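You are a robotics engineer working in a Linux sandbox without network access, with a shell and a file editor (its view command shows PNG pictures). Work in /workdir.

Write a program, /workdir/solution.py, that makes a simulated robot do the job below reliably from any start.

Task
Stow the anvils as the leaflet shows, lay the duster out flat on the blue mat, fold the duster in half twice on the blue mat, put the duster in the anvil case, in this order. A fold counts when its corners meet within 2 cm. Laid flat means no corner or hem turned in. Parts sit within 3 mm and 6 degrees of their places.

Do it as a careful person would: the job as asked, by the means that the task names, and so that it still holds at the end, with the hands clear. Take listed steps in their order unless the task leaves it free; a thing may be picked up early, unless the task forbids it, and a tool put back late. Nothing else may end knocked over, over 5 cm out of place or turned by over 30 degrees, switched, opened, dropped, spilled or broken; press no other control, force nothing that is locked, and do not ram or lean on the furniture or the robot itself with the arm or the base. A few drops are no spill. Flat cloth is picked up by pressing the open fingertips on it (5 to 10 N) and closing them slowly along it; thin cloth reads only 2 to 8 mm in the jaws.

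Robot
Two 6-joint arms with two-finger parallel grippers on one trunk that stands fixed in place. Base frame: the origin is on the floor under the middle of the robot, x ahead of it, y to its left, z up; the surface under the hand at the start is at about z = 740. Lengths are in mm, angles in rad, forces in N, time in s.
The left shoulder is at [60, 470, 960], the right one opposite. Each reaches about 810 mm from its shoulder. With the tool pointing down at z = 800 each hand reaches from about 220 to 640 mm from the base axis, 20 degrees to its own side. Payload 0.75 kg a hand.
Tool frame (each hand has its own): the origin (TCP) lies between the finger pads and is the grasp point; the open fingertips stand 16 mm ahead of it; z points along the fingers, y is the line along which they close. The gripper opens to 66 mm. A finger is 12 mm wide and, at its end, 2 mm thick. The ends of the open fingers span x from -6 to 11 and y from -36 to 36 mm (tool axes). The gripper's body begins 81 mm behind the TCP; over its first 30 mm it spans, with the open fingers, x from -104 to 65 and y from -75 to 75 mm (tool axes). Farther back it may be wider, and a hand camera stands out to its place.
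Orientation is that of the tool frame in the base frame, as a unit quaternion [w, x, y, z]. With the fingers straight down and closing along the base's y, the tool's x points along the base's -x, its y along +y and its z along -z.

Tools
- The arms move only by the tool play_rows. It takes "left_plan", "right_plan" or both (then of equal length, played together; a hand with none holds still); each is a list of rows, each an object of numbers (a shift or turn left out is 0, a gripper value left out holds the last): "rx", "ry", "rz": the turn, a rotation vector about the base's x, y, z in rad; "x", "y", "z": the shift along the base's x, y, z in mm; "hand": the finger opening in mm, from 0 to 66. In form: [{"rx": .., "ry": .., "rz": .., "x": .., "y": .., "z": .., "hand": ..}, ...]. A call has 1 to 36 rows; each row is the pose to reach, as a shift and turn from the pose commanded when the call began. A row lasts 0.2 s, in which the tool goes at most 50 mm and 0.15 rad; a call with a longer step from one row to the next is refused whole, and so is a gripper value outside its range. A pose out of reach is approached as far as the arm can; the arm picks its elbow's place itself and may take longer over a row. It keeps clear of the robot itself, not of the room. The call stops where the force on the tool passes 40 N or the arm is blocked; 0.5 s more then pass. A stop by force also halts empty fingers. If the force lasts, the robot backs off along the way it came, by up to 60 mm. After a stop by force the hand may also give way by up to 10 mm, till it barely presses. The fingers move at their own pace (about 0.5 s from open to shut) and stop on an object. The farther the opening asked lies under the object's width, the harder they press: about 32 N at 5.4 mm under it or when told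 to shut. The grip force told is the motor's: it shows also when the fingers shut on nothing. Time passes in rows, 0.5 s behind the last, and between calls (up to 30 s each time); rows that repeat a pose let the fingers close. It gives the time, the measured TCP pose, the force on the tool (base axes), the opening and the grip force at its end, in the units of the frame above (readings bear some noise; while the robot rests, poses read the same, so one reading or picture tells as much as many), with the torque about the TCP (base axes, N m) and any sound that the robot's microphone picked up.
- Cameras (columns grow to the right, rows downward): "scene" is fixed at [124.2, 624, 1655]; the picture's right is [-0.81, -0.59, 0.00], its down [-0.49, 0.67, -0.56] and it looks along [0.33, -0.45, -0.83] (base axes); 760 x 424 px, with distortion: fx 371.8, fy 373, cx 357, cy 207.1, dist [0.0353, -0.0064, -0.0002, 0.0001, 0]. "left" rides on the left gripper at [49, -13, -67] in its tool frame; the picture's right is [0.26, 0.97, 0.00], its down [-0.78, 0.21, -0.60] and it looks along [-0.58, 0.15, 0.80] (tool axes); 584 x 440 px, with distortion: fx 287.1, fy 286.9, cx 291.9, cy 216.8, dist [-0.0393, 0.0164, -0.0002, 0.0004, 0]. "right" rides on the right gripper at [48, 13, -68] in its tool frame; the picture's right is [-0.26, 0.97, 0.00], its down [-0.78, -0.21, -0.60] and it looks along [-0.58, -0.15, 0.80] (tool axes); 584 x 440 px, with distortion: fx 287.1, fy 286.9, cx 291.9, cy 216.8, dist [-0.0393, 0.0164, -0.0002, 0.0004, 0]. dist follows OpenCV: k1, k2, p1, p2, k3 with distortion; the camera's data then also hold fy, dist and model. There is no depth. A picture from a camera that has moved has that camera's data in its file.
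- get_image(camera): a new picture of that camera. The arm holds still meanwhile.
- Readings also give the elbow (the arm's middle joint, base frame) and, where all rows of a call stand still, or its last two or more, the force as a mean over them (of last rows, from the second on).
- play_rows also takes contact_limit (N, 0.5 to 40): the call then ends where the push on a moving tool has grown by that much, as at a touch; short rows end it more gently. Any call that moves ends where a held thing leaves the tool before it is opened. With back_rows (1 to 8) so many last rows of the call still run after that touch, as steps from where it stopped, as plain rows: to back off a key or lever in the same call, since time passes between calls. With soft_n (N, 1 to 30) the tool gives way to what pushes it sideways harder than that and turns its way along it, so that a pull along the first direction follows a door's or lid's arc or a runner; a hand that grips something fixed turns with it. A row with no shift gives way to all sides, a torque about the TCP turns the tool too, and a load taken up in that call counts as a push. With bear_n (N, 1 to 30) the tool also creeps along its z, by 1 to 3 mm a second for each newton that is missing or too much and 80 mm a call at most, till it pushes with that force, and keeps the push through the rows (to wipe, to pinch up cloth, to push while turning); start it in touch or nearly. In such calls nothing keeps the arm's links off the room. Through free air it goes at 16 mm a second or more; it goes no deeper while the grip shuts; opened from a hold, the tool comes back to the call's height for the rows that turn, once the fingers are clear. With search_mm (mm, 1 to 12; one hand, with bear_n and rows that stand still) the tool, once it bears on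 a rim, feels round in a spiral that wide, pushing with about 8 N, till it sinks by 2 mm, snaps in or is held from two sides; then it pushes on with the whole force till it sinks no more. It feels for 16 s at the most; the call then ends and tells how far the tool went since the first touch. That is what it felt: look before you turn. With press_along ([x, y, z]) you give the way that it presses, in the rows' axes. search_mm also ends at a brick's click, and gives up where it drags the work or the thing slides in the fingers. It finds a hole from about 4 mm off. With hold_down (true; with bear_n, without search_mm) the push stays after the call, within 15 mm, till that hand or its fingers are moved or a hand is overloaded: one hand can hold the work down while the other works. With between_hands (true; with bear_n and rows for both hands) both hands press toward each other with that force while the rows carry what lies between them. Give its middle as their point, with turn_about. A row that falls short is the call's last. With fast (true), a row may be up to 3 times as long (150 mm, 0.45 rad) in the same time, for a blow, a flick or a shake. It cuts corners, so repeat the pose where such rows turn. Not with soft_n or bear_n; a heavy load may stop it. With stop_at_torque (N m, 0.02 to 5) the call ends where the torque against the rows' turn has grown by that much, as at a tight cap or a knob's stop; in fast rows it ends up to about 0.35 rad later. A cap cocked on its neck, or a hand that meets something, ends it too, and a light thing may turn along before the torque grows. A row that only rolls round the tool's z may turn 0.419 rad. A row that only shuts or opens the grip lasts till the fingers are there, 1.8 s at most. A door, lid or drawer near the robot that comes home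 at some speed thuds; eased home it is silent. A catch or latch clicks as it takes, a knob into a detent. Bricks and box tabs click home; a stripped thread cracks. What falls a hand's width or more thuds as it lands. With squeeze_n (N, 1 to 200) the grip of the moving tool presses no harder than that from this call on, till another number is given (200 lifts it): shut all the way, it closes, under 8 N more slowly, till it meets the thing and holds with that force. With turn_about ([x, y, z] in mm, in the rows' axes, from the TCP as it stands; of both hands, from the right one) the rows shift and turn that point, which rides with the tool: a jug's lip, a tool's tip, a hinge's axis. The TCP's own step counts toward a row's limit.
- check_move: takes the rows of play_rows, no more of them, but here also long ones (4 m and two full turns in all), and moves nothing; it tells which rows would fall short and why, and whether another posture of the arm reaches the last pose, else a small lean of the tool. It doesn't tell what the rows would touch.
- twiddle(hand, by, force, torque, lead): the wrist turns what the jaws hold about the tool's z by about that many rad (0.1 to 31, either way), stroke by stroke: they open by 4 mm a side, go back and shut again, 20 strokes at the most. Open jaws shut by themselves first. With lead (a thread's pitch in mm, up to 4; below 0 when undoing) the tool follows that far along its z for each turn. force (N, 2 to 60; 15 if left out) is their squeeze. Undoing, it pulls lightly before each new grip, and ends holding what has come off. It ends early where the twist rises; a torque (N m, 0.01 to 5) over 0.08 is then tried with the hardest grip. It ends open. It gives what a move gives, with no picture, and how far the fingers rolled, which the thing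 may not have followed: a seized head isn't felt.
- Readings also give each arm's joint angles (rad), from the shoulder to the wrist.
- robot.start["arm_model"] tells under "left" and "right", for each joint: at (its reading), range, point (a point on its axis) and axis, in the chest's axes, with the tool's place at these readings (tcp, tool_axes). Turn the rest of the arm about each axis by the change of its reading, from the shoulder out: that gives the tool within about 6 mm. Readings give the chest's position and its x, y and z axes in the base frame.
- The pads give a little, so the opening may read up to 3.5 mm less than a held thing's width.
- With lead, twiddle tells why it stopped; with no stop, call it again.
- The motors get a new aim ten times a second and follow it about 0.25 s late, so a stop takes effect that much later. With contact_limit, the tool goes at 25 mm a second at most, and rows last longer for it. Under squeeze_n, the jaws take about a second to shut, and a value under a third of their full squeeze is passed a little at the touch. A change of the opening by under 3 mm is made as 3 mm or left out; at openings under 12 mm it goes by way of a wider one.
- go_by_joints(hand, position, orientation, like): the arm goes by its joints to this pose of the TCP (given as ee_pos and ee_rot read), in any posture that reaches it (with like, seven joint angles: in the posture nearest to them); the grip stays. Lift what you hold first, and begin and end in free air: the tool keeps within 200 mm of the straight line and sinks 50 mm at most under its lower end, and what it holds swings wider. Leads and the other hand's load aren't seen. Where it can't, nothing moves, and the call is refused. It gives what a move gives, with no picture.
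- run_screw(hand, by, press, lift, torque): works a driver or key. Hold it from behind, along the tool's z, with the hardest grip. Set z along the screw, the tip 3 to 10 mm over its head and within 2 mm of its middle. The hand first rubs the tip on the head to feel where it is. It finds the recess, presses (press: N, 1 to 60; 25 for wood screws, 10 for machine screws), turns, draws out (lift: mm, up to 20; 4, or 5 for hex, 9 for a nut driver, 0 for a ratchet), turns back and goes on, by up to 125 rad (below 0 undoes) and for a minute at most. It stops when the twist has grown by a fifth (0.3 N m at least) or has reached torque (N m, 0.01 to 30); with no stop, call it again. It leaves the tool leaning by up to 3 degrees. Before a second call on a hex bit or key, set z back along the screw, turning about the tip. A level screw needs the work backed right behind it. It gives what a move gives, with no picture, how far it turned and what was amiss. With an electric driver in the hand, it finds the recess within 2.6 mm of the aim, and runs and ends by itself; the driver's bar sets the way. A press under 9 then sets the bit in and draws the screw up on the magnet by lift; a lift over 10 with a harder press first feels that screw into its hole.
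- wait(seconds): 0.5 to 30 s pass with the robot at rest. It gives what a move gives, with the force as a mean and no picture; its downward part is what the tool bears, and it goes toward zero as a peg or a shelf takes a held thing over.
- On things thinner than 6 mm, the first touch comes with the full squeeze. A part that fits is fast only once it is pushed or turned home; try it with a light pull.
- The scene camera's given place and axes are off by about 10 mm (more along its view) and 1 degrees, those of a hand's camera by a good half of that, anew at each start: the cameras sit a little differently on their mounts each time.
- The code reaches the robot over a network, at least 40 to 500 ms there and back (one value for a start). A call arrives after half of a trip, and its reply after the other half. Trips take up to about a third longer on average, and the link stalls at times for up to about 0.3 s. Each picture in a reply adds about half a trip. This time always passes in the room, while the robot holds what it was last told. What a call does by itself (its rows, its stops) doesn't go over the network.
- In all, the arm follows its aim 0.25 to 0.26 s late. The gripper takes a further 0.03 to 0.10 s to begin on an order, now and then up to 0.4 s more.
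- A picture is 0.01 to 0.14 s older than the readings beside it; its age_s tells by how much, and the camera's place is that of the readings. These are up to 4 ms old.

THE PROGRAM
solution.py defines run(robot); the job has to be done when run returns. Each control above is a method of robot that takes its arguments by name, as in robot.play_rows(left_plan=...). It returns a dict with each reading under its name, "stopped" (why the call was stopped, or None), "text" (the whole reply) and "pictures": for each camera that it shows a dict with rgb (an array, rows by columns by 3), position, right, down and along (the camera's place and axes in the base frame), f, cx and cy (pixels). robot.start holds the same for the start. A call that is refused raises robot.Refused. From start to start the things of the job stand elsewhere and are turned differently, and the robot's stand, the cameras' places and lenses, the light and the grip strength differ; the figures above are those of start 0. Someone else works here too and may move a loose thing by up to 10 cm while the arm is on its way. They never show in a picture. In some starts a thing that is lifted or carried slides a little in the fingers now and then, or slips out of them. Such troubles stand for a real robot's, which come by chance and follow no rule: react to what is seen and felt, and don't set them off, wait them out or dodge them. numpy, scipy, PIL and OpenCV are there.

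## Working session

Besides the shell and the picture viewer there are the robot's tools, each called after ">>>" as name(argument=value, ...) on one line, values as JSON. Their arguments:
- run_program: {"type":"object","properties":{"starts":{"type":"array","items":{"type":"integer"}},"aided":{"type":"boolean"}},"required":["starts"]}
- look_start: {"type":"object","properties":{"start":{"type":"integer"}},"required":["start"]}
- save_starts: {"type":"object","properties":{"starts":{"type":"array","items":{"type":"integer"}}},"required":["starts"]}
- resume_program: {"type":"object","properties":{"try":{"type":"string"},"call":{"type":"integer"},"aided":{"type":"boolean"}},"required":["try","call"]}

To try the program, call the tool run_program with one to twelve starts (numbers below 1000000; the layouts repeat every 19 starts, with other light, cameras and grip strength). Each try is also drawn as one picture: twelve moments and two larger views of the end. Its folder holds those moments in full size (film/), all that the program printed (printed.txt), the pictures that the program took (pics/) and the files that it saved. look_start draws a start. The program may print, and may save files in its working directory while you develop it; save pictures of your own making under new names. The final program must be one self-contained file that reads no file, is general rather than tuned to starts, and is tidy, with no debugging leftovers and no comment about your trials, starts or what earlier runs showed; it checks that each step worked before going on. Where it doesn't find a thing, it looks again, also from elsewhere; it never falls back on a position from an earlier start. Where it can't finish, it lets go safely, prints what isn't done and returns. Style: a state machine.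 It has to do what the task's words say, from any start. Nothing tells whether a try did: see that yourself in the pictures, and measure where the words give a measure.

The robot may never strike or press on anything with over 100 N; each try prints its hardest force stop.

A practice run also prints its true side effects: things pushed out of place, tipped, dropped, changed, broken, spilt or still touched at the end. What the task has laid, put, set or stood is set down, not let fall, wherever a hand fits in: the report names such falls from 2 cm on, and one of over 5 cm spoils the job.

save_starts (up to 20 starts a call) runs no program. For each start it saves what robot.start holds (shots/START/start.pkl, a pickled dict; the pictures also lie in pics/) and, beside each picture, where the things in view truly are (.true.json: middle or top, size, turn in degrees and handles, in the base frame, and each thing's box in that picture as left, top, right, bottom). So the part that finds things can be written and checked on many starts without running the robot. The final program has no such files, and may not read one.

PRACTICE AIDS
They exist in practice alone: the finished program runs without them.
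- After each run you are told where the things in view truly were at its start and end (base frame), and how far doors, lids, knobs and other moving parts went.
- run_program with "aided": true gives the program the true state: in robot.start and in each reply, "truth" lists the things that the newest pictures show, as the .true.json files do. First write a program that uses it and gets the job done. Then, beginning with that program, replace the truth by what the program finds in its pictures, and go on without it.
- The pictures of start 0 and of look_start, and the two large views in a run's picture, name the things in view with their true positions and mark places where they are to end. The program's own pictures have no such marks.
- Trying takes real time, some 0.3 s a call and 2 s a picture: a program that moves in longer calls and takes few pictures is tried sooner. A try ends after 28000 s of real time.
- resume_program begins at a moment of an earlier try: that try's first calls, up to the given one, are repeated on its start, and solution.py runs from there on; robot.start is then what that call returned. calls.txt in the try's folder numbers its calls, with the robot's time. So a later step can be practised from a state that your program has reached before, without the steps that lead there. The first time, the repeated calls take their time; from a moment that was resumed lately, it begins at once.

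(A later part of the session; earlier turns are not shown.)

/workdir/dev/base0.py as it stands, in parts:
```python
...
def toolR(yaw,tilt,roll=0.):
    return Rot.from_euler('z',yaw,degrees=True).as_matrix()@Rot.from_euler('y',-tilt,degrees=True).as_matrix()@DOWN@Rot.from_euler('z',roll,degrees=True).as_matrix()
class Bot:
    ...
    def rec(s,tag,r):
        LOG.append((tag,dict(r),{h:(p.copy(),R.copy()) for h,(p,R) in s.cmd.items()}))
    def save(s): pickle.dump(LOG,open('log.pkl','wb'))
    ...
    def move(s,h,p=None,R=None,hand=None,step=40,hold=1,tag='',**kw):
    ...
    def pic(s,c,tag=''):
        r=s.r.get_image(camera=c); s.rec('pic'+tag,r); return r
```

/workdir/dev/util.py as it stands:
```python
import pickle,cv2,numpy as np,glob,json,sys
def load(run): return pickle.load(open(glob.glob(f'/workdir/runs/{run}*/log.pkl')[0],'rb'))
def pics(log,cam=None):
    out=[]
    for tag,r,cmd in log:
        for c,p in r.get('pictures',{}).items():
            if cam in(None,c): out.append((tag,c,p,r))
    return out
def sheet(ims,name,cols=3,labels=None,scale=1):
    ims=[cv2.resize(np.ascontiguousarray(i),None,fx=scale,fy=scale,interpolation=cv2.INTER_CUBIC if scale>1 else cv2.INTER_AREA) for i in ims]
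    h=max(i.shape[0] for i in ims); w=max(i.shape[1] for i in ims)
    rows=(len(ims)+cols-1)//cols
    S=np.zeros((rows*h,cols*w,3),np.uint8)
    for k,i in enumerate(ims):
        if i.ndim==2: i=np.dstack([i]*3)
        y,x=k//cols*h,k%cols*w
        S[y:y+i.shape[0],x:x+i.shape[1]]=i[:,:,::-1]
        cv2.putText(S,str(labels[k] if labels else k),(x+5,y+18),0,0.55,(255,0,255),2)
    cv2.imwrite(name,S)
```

View /workdir/tmp/a.png

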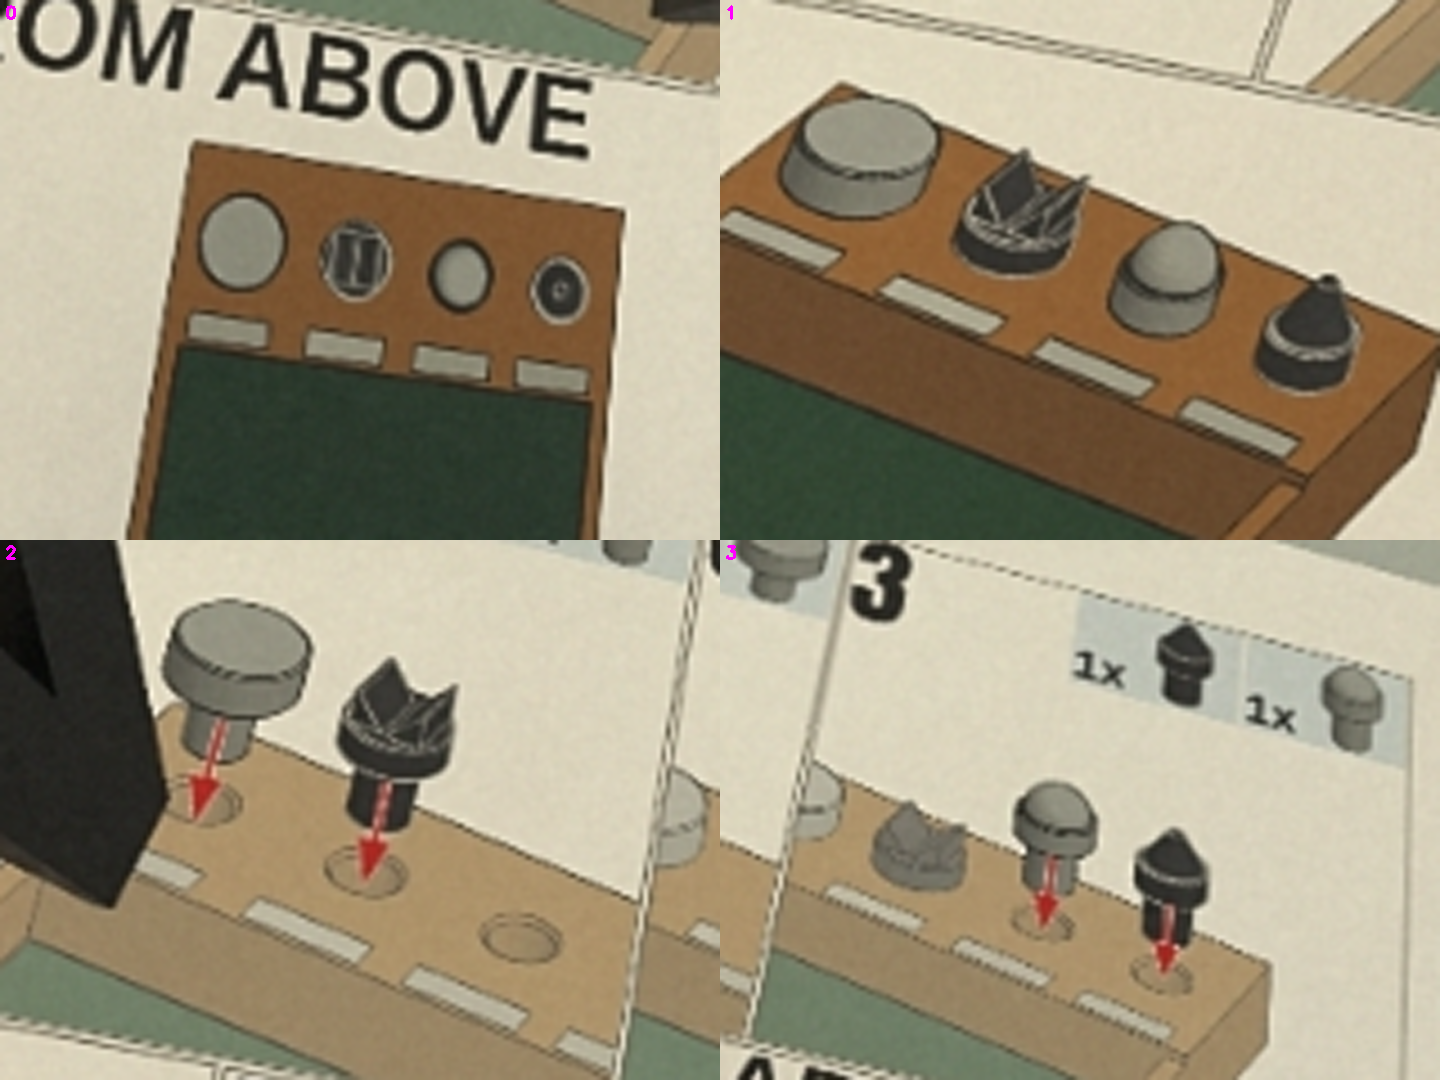

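```bash
cd /workdir; cat > dev/kin.py <<'E'
import numpy as np
from scipy.spatial.transform import Rotation as Rot
import cv2
def rod(v): return cv2.Rodrigues(np.asarray(v,float))[0]
def rvec(R): return Rot.from_matrix(R).as_rotvec()
def qR(q): return Rot.from_quat([q[1],q[2],q[3],q[0]]).as_matrix()
USED=[0,1,3,4,5,6]
class Chain:
    def __init__(s,start,h):
        m=start['arm_model'][h]
        o=np.array([0,0,round(start['chest position'][2])],float)
        s.at=np.array(m['at'])[USED]; s.lim=np.array(m['range'])[USED]
        s.pt=np.array(m['point'])[USED]+o
        a=np.array(m['axis'])[USED]; s.ax=a/np.linalg.norm(a,axis=1)[:,None]
        s.tcp=np.array(m['tcp'])+o
        s.R=Rot.from_matrix(np.array(m['tool_axes']).T).as_matrix()
    def fk(s,q,jac=False):
        R=np.eye(3); t=np.zeros(3); P=[];A=[]
        for j in range(6):
            P.append(R@s.pt[j]+t); A.append(R@s.ax[j])
            Rj=rod(s.ax[j]*(q[j]-s.at[j]))
            t=t+R@(s.pt[j]-Rj@s.pt[j]); R=R@Rj
        p=R@s.tcp+t
        if not jac: return p,R@s.R
        P=np.array(P);A=np.array(A)
        return p,R@s.R,np.vstack([np.cross(A,p-P).T,A.T]),P,A
    def ik(s,p,R,q):
        q=np.array(q,float)
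        for _ in range(60):
            pp,RR,J,_,_=s.fk(q,True)
            e=np.r_[p-pp,300*rvec(R@RR.T)]
            if np.linalg.norm(e)<0.01: break
            J[3:]*=300
            d=np.linalg.solve(J.T@J+np.eye(6)*25,J.T@e)
            q=np.clip(q+d*min(1,0.3/np.abs(d).max()),s.lim[:,0],s.lim[:,1])
        return q,np.linalg.norm(e)
E
python3 -c "
import sys; sys.path.insert(0,'dev')
from util import *; from kin import *
np.set_printoptions(suppress=True,linewidth=200,precision=2)
L=load('002'); c=Chain(L[0][1],'left'); qp=None
for tag,r,cmd in L:
    if 'left_ee_pos' not in r: continue
    q=np.array(r['left_joint angles'])[USED]; p,R=c.fk(q)
    qm,_=c.ik(np.array(r['left_ee_pos']),qR(r['left_ee_rot']),q)
    qc,e=c.ik(*cmd['left'],q)
    if qp is None: qp=q
    print(p-r['left_ee_pos'],np.degrees(rvec(R@qR(r['left_ee_rot']).T)),'q',q,'dq',np.sign(q-qp),'lag',((qc-q)*1000).round(0))
    qp=q
for tag,r,cmd in L[15:21]:
    print(tag,[t['centre'] for t in r['truth'] if t['name']=='ball anvil'] if isinstance(r['truth'],list) else r['truth'])
"
```

```text
[0.36 0.1  0.15] [-0.05 -0.04  0.09] q [ 0.35 -0.04  1.52  0.    1.67  0.35] dq [0. 0. 0. 0. 0. 0.] lag [ 1. -0.  1. -1.  0. -1.]
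[-0.33 -0.73 -0.27] [-0.13  0.1  -0.06] q [ 0.42  0.45  1.33 -0.02  1.03  0.09] dq [ 1.  1. -1. -1. -1. -1.] lag [  3.   1. -19.  -6.   7.  -1.]
[0.33 0.03 0.45] [-0.04 -0.11  0.01] q [ 0.54  0.75  1.32 -0.55  0.37  0.72] dq [ 1.  1. -1. -1. -1.  1.] lag [ -3.   7. -27.  15.  11. -16.]
[-0.37  0.06 -0.63] [ 0.08  0.11 -0.09] q [ 0.28  0.69  1.49 -0.03  0.21  0.04] dq [-1. -1.  1.  1. -1. -1.] lag [  4. -34.  -6. -29.  11.  31.]
[-0.09  0.06  0.17] [-0.06  0.08  0.03] q [ 0.41  0.7   1.03 -0.16  0.65  0.23] dq [ 1.  1. -1. -1.  1.  1.] lag [ -2.  10. -38.  -4.  23.   5.]
[-0.19 -0.68 -0.27] [ 0.04  0.09 -0.06] q [ 0.22  0.66  1.17  0.01  1.15 -0.04] dq [-1. -1.  1.  1.  1. -1.] lag [  3. -15. -12.  -7.  15.   5.]
[-0.03  0.12  0.32] [-0.    0.07  0.02] q [ 0.21  0.68  1.4   0.05  0.63 -0.1 ] dq [-1.  1.  1.  1. -1. -1.] lag [  2.   8. -11. -16.   5.  18.]
[ 0.13 -0.29  0.2 ] [-0.02 -0.11 -0.1 ] q [0.3  0.35 1.5  0.01 1.47 0.04] dq [ 1. -1.  1. -1.  1.  1.] lag [  4. -14.  -6.  -1.  12.   5.]
[-0.31 -0.03 -0.21] [ 0.03  0.05 -0.07] q [-0.21  0.28  1.8   0.01  1.06 -0.48] dq [-1. -1.  1.  0. -1. -1.] lag [  7.  11.  -0.  -9. -10.   8.]
[-0.39  0.25  0.21] [ 0.04 -0.01  0.07] q [-0.22  0.36  1.85  0.01  0.93 -0.48] dq [-1.  1.  1.  1. -1. -1.] lag [  8.  13.  -3. -10.  -9.  10.]
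[-0.12 -0.03  0.08] [ 0.07 -0.02 -0.02] q [-0.21  0.3   1.82  0.01  1.05 -0.48] dq [ 1. -1. -1.  0.  1. -1.] lag [  7. -12. -15. -10.  -3.  12.]
[-0.06 -0.3   0.08] [0.11 0.13 0.03] q [-0.1  -0.13  2.36  0.01  0.92 -0.37] dq [ 1. -1.  1.  0. -1.  1.] lag [ 13.  -4.   4. -10. -11.  20.]
[-0.42 -0.09 -0.27] [-0.04  0.11 -0.05] q [-0.1  -0.02  2.43  0.01  0.73 -0.37] dq [ 1.  1.  1.  1. -1.  1.] lag [ 10.  17.  -3. -12.  -9.  19.]
[-0.24  0.19 -0.27] [0.04 0.11 0.04] q [-0.09 -0.13  2.38  0.01  0.91 -0.36] dq [ 1. -1. -1.  0.  1.  1.] lag [  7.   1. -12. -12.  -8.  13.]
[ 0.26 -0.49 -0.02] [ 0.02  0.02 -0.04] q [0.45 0.03 2.18 0.01 0.94 0.18] dq [ 1.  1. -1. -1.  1.  1.] lag [  2.  18. -16.  -7.   0.   5.]
[ 0.33 -0.18  0.18] [-0.06 -0.1  -0.07] q [0.45 0.13 2.21 0.01 0.79 0.18] dq [ 0.  1.  1. -1. -1.  1.] lag [ 2. 18. -3. -5. -3.  3.]
[ 0.02 -0.28  0.07] [ 0.01 -0.09 -0.03] q [0.45 0.05 2.17 0.01 0.94 0.18] dq [ 0. -1. -1.  1.  1.  0.] lag [ 2. -3. -9. -7. -5.  3.]
[-0.15 -0.09 -0.17] [-0.07  0.08  0.02] q [0.8  0.04 2.16 0.   0.94 0.54] dq [ 1. -1. -1. -1.  0.  1.] lag [ -6.  17. -21.  -1.  -1.  -7.]
[ 0.43 -0.03  0.52] [-0.02 -0.14 -0.04] q [0.79 0.13 2.2  0.   0.8  0.53] dq [-1.  1.  1. -1. -1. -1.] lag [ -2.  26.  -2.   1. -14.  -5.]
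[0.05 0.06 0.03] [-0.04 -0.01  0.14] q [0.79 0.06 2.16 0.   0.94 0.53] dq [ 0. -1. -1.  1.  1.  0.] lag [ -2.   1. -16.  -1.  -1.  -5.]
[-0.25 -0.53 -0.24] [-0.02  0.06 -0.11] q [-0.31 -0.02  2.32  0.32  0.46 -0.57] dq [-1. -1.  1.  1. -1. -1.] lag [  6.   8.  -7. -20. -16.  22.]
[0.48 0.02 0.26] [-0.06  0.02 -0.  ] q [-0.31  0.21  2.38  0.9   0.18 -1.18] dq [ 0.  1.  1.  1. -1. -1.] lag [  6.  11.  -2. -80. -10.  85.]
[-0.39 -0.07 -0.21] [-0.01  0.07 -0.  ] q [-0.31 -0.06  2.3   0.29  0.52 -0.55] dq [ 0. -1. -1. -1.  1.  1.] lag [  6.  -9. -16. -37.  -2.  42.]
pic [[454.0, 553.0, 765.0]]
move [[454.0, 553.0, 765.0]]
pic [[454.0, 553.0, 765.0]]
move [[394.0, 542.0, 765.0]]
pic [[379.0, 539.0, 765.0]]
move [[360.0, 535.0, 765.0]]
```

```bash
cd /workdir; cat > dev/e2.py <<'E'
def duster(r):
    for t in r['truth']:
        if t['name']=='duster':
            print('   duster',t['centre'],t['own_corners'],t['top_z'],t['lies_open'], {k:v for k,v in t.items() if k not in('name','centre','own_corners','top_z','lies_open','box','corners')}); return np.array(t['own_corners'])
def radial(h,p): return np.degrees(np.arctan2(p[1]-(470 if h=='left' else -470),p[0]-60))
def tip(b,h,p,tilt,yaw=None,**kw):
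    R=toolR(radial(h,p) if yaw is None else yaw,tilt)
    return b.move(h,np.array(p,float)-R[:,2]*16,R,**kw)
def pinch(b,h,xy,tilt,op=40,yaw=None):
    tip(b,h,[*xy,800],tilt,yaw,hand=op)
    for z in (760,750,745,740,735,730,725,720):
        r=tip(b,h,[*xy,z],tilt,yaw,step=10)
        if r[h+'_force'][2]>11: break
    b.pic(h)
    r=b.r.play_rows(**{h+'_plan':[dict(hand=float(g)) for g in list(np.linspace(op,0,8))+[0,0]]}); b.last=r; b.rec('shut',r)
    print('shut',r[h+'_finger_gap'],r[h+'_grasp_force'],r[h+'_force'],r[h+'_ee_pos'])
    duster(b.pic(h))
def run(robot):
    b=Bot(robot)
    try:
        C=duster(robot.start)
        b.move('left',[350,150,1050],toolR(-65,0))
        m=(C[2]+C[3])[:2]/2; c=C.mean(0)[:2]; g=m+(c-m)/np.linalg.norm(c-m)*30
        yaw=radial('right',g)
        pinch(b,'right',g,35,yaw=yaw)
        tip(b,'right',[*g,775],35,yaw,step=10); b.pic('right'); duster(b.pic('left'))
        g2=np.array([440,-25+141-30])
        tip(b,'right',[*g2,775],35,yaw+15,step=15); b.pic('right'); duster(b.pic('left')); b.pic('scene')
        tip(b,'right',[*g2,742],35,yaw+15,step=10)
        b.move('right',hand=40)
        tip(b,'right',[*g2,850],35,yaw+15,step=15); b.pic('right');duster(b.pic('left'))
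        b.move('right',[300,-250,1000],toolR(50,0)); b.pic('right');duster(b.pic('left')); b.pic('scene')
    finally: b.save()
E
cat dev/base0.py dev/e2.py > solution.py
```

```text
(no output)
```

>>> run_program(starts=[18], aided=true)

```text
start 18: the program ran to its end; ended at 36 s after 29 calls; force stops 0; side effects: none; picture: runs/003_start18/film.png
truly, at the start (base frame, mm): flat anvil middle [304.0, 293.0, 760.0], turned -167.0 degrees; vee anvil middle [318.0, 435.0, 763.0], turned -145.0 degrees; ball anvil middle [399.0, 440.0, 765.0], turned 133.0 degrees; spot anvil middle [320.0, 232.0, 767.0], turned -116.0 degrees; duster middle [464.0, -344.0, 739.0], its own corners [[270.0, -417.0, 741.0], [524.0, -475.0, 670.0], [649.0, -280.0, 741.0], [393.0, -161.0, 743.0]], 100% lying open; blue mat top [485.0, -25.0, 742.0], turned -90.0 degrees; anvil case top [488.0, 295.0, 748.0], turned -90.0 degrees; anvil case middle [525.0, 295.0, 760.0], turned -90.0 degrees
truly, at the end (base frame, mm): vee anvil middle [318.0, 435.0, 763.0], turned -145.0 degrees; ball anvil middle [399.0, 440.0, 765.0], turned 133.0 degrees; spot anvil middle [320.0, 232.0, 767.0], turned -116.0 degrees; duster middle [446.0, -21.0, 750.0], its own corners [[273.0, -106.0, 746.0], [545.0, -162.0, 744.0], [560.0, -10.0, 743.0], [400.0, -7.0, 745.0]], 59% lying open; blue mat top [485.0, -25.0, 742.0], turned -90.0 degrees; anvil case top [488.0, 295.0, 748.0], turned -90.0 degrees; anvil case middle [525.0, 295.0, 760.0], turned -90.0 degrees
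right cmd [ 498.3 -250.9  763.1] err [-1.8  0.2 17.7] [0.3 0.7 0.4] F [-0.9, -0.6, 2.3] gap 40.0 stop None clock 8.1 pics [] 0.7
 right cmd [ 498.3 -250.9  758.1] err [-2.8 -0.9 16.2] [-0.1  1.   0.3] F [-2.3, -2.0, 3.3] gap 40.0 stop None clock 9.1 pics [] 1.0
 right cmd [ 498.3 -250.9  753.1] err [-3.4 -1.9 15.9] [-0.5  1.3  0.2] F [-2.9, -2.2, 4.8] gap 40.0 stop None clock 11.4 pics [] 2.5
 right cmd [ 498.3 -250.9  748.1] err [-3.3 -1.8 20.9] [-0.4  1.4  0.1] F [-3.4, -1.9, 4.6] gap 40.0 stop None clock 12.2 pics [] 2.1
 right cmd [ 498.3 -250.9  743.1] err [-3.  -1.5 24.6] [-0.3  1.6  0.1] F [-7.1, -6.3, 10.1] gap 40.0 stop None clock 13.7 pics [] 2.2
 right cmd [ 498.3 -250.9  738.1] err [-2.8 -1.5 29.6] [-0.3  1.6  0.1] F [-7.8, -4.7, 10.3] gap 40.0 stop None clock 14.5 pics [] 1.2
 right cmd [ 498.3 -250.9  733.1] err [-2.3 -1.3 34.3] [-0.5  1.4  0.4] F [-16.2, -9.1, 21.0] gap 39.8 stop None clock 16.1 pics [] 2.3
shut 1.6 20.2 [-0.8, -2.2, 6.4] [501.4, -250.1, 767.1]
   duster [469.0, -329.0, 741.0] [[278.0, -407.0, 741.0], [538.0, -484.0, 697.0], [645.0, -251.0, 741.0], [409.0, -155.0, 743.0]] 765.0 0.97 {}
 right cmd [ 498.3 -250.9  788.1] err [ -0.4  -0.5 -21.1] [-0.2  1.5  0.2] F [6.5, 3.1, -5.0] gap 1.6 stop None clock 21.9 pics [] 2.2
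   duster [468.0, -329.0, 741.0] [[278.0, -407.0, 741.0], [539.0, -484.0, 697.0], [644.0, -248.0, 741.0], [410.0, -155.0, 743.0]] 765.0 0.97 {}
 right cmd [433.1  79.9 788.1] err [ -0.1  -6.4 -22.4] [-1.2  1.5 -0.1] F [-4.4, -7.1, 3.9] gap 1.6 stop None clock 27.8 pics [] 25.5
   duster [445.0, -32.0, 749.0] [[275.0, -132.0, 745.0], [550.0, -169.0, 744.0], [562.0, -15.0, 743.0], [402.0, -19.0, 743.0]] 767.0 0.62 {}
 right cmd [433.1  79.9 755.1] err [5.4 2.1 3.1] [ 0.7 -0.1  0.3] F [-10.6, -17.6, 21.0] gap 1.6 stop None clock 29.8 pics [] 7.7
 right cmd [433.1  79.9 755.1] err [-6.7 13.7  3.1] [ 1.2 -0.9  2.4] F [-7.0, -7.1, 13.4] gap 39.1 stop None clock 31.0 pics [] 2.9
 right cmd [433.1  79.9 863.1] err [ -3.8  -7.9 -44. ] [-2.6  2.3  0.3] F [0.7, 2.2, -6.2] gap 39.6 stop None clock 33.4 pics [] 5.0
   duster [446.0, -21.0, 750.0] [[273.0, -106.0, 746.0], [545.0, -162.0, 744.0], [560.0, -10.0, 743.0], [400.0, -7.0, 745.0]] 778.0 0.59 {}
 right cmd [ 300. -250. 1000.] err [ 55.7 142.2 -84.5] [  8.1 -10.5  -3.8] F [6.5, 9.8, -2.5] gap 39.6 stop None clock 35.5 pics [] 1.6
   duster [446.0, -21.0, 750.0] [[273.0, -106.0, 746.0], [545.0, -162.0, 744.0], [560.0, -10.0, 743.0], [400.0, -7.0, 745.0]] 778.0 0.59 {}
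```

```bash
cd /workdir; head -5 runs/003*/printed.txt; python3 -c "
import sys; sys.path.insert(0,'dev')
from util import *
L=load('003'); P=pics(L)
sheet([p[2]['rgb'] for p in P[3:]],'tmp/a.png',4,scale=0.62)
print(L[-4][1]['text'][:900])
"
```

```text
   duster [464.0, -344.0, 739.0] [[270.0, -417.0, 741.0], [524.0, -475.0, 670.0], [649.0, -280.0, 741.0], [393.0, -161.0, 743.0]] 744.0 1.0 {}
 left cmd [ 350.  150. 1050.] err [-0.2  2.5 -1.1] [0.  0.9 0.3] F [-4.0, 4.9, -2.0] gap 66.1 stop None clock 2.6 pics [] 1.5
 right cmd [ 498.3 -250.9  813.1] err [-2.2  0.4  4.7] [0.7 0.4 0.9] F [2.0, 0.3, 3.2] gap 40.0 stop None clock 5.5 pics [] 1.8
 right cmd [ 498.3 -250.9  773.1] err [-1.8  0.9 11.9] [0.4 0.6 0.7] F [1.7, -0.8, 1.9] gap 40.0 stop None clock 7.1 pics [] 2.0
 right cmd [ 498.3 -250.9  763.1] err [-1.8  0.2 17.7] [0.3 0.7 0.4] F [-0.9, -0.6, 2.3] gap 40.0 stop None clock 8.1 pics [] 0.7
clock: 35.5
left_ee_pos: [350.4, 150.7, 1049.0]
left_ee_rot: [-0.005, 0.536, 0.844, -0.005]
left_force: [-0.9, 0.7, -1.1]
left_moment: [0.07, -0.04, 0.04]
left_finger_gap: 66.1
left_grasp_force: 0.1
left_joint angles: [0.827, 0.257, 0.0, 1.271, 0.012, 1.625, -0.304]
left_elbow: [149.9, 371.9, 1234.9]
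right_ee_pos: [355.7, -107.8, 915.5]
right_ee_rot: [0.113, -0.39, 0.914, 0.025]
right_force: [6.5, 9.8, -2.5]
right_moment: [0.23, -0.01, -0.03]
right_finger_gap: 39.6
right_grasp_force: 0.1
right_joint angles: [0.915, 0.307, 0.0, 1.667, 3.06, -0.948, -2.993]
right_elbow: [149.8, -353.1, 1227.9]
right hand out of reach, approached as far as the arm can: row 6 (row 6: joint 4 at its end (1 is at the shoulder); short by 10.0 mm and 0.052 rad)
right joints allow a turn about the tool's z of: [5.934, 0.0]
chest position: [0.1, 0.0, 960.1]
chest axes: [[1.0, 0.0, 0.0], [0.0, 1.0, 0.0], [0.0, 0.0,
```

View /workdir/tmp/a.png

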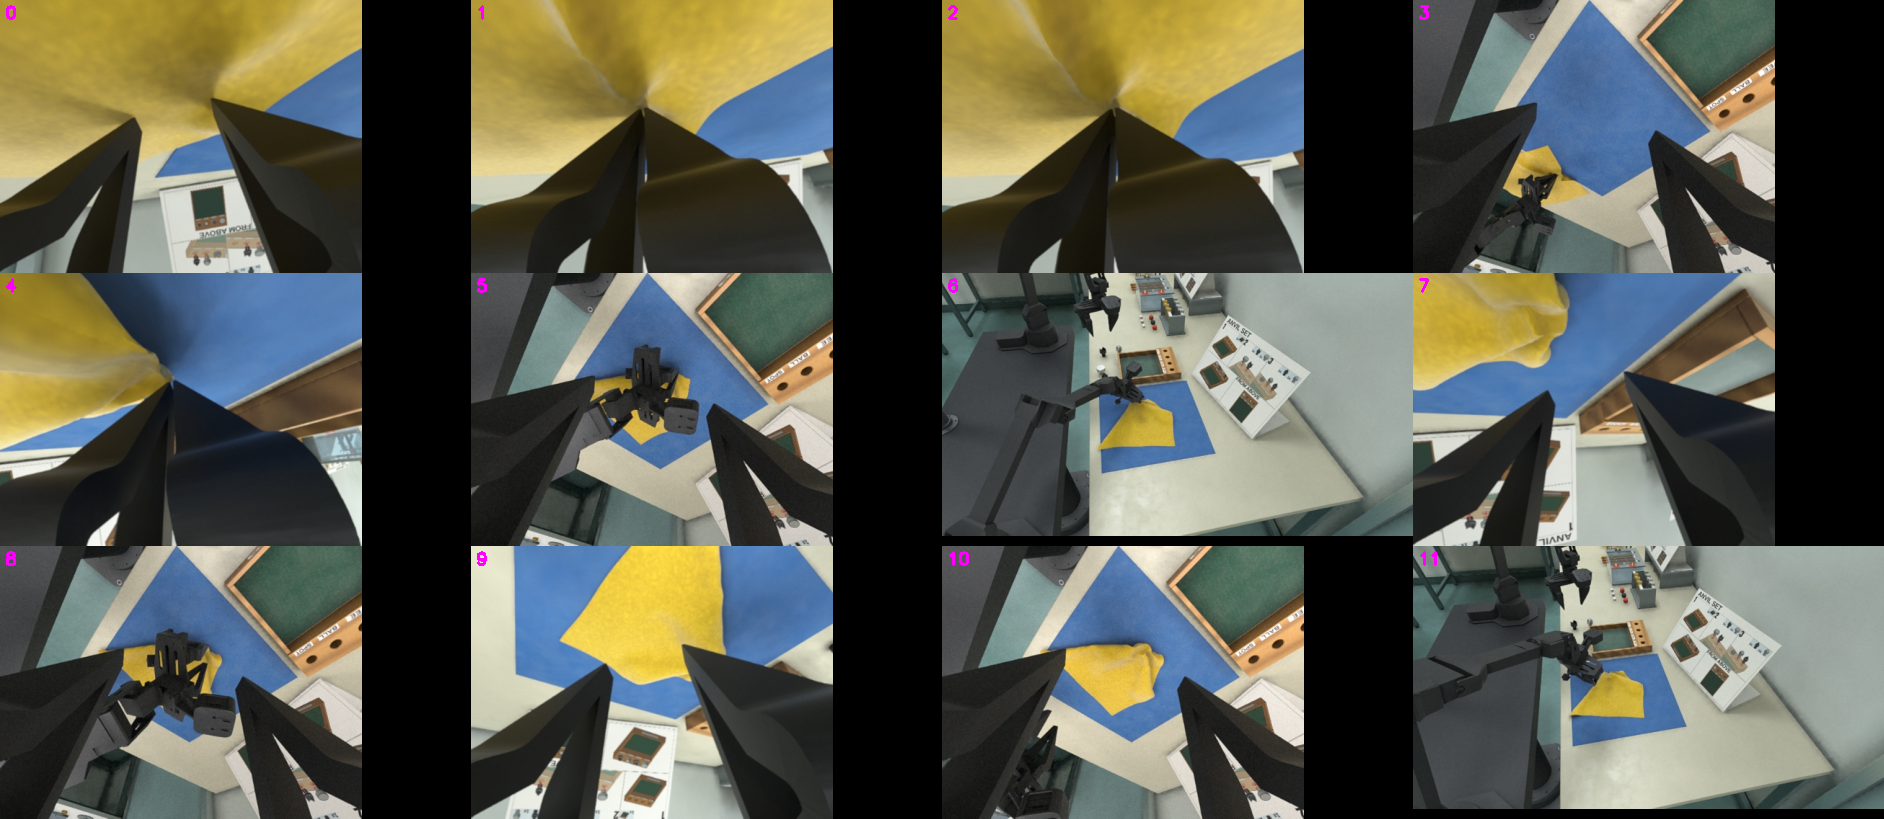

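```bash
cd /workdir; cat > dev/e3.py <<'E'
def radial(h,p): return np.degrees(np.arctan2(p[1]-(470 if h=='left' else -470),p[0]-60))
def run(robot):
    b=Bot(robot)
    T={t['name']:t for t in robot.start['truth']}
    yc=T['blue mat']['top'][1]
    rng=np.random.default_rng(int(robot.start['left_ee_pos'][0]*10))
    try:
        for h,o in(('left','right'),('right','left')):
            sg=1 if o=='left' else -1
            b.move(o,[300,sg*450,1050],toolR(0,0))
            ch=Chain(robot.start,h); n=0
            b.pic('scene')
            while n<26:
                z=rng.choice([rng.uniform(880,950),rng.uniform(900,1150)])
                p=np.array([rng.uniform(270,560),yc+(rng.uniform(-100,400) if h=='left' else rng.uniform(-300,150)),z])
                yaw=radial(h,p)+rng.uniform(-60,60); tilt=rng.uniform(-25,35)
                R=toolR(yaw,tilt,rng.uniform(-30,30))
                q0=np.array(b.last[h+'_joint angles'])[USED]
                p0,R0=b.cmd[h]; ok=True; q=q0
                for t in np.linspace(0.1,1,10):
                    q,e=ch.ik(p0+(p-p0)*t,rod(rvec(R@R0.T)*t)@R0,q)
                    if e>1 or q[4]<0.4 or q[2]<0.6 or abs(q[3])>1.3: ok=False;break
                if not ok: continue
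                a=R@np.array([-0.35,0,0.93]); g=p+a*(740-p[2])/a[2]
                if not(380<g[0]<680 and yc-150<g[1]<yc+350): continue
                n+=1
                b.move(h,p,R,hold=3); b.pic(h)
                if n%5==0:
                    r=robot.wait(seconds=1.5); b.rec('wait',r); b.last=r
    finally: b.save()
E
cat dev/base0.py dev/kin.py dev/e3.py > solution.py; python3 -c "
import sys; sys.path.insert(0,'dev')
from util import *
D=[pickle.load(open(f'shots/{s}/start.pkl','rb')) for s in range(19)]
sheet([d['pictures'][c]['rgb'] for c in ('left','right') for d in D][:36],'tmp/a.png',6,scale=0.5)
"
```

```text
(no output)
```

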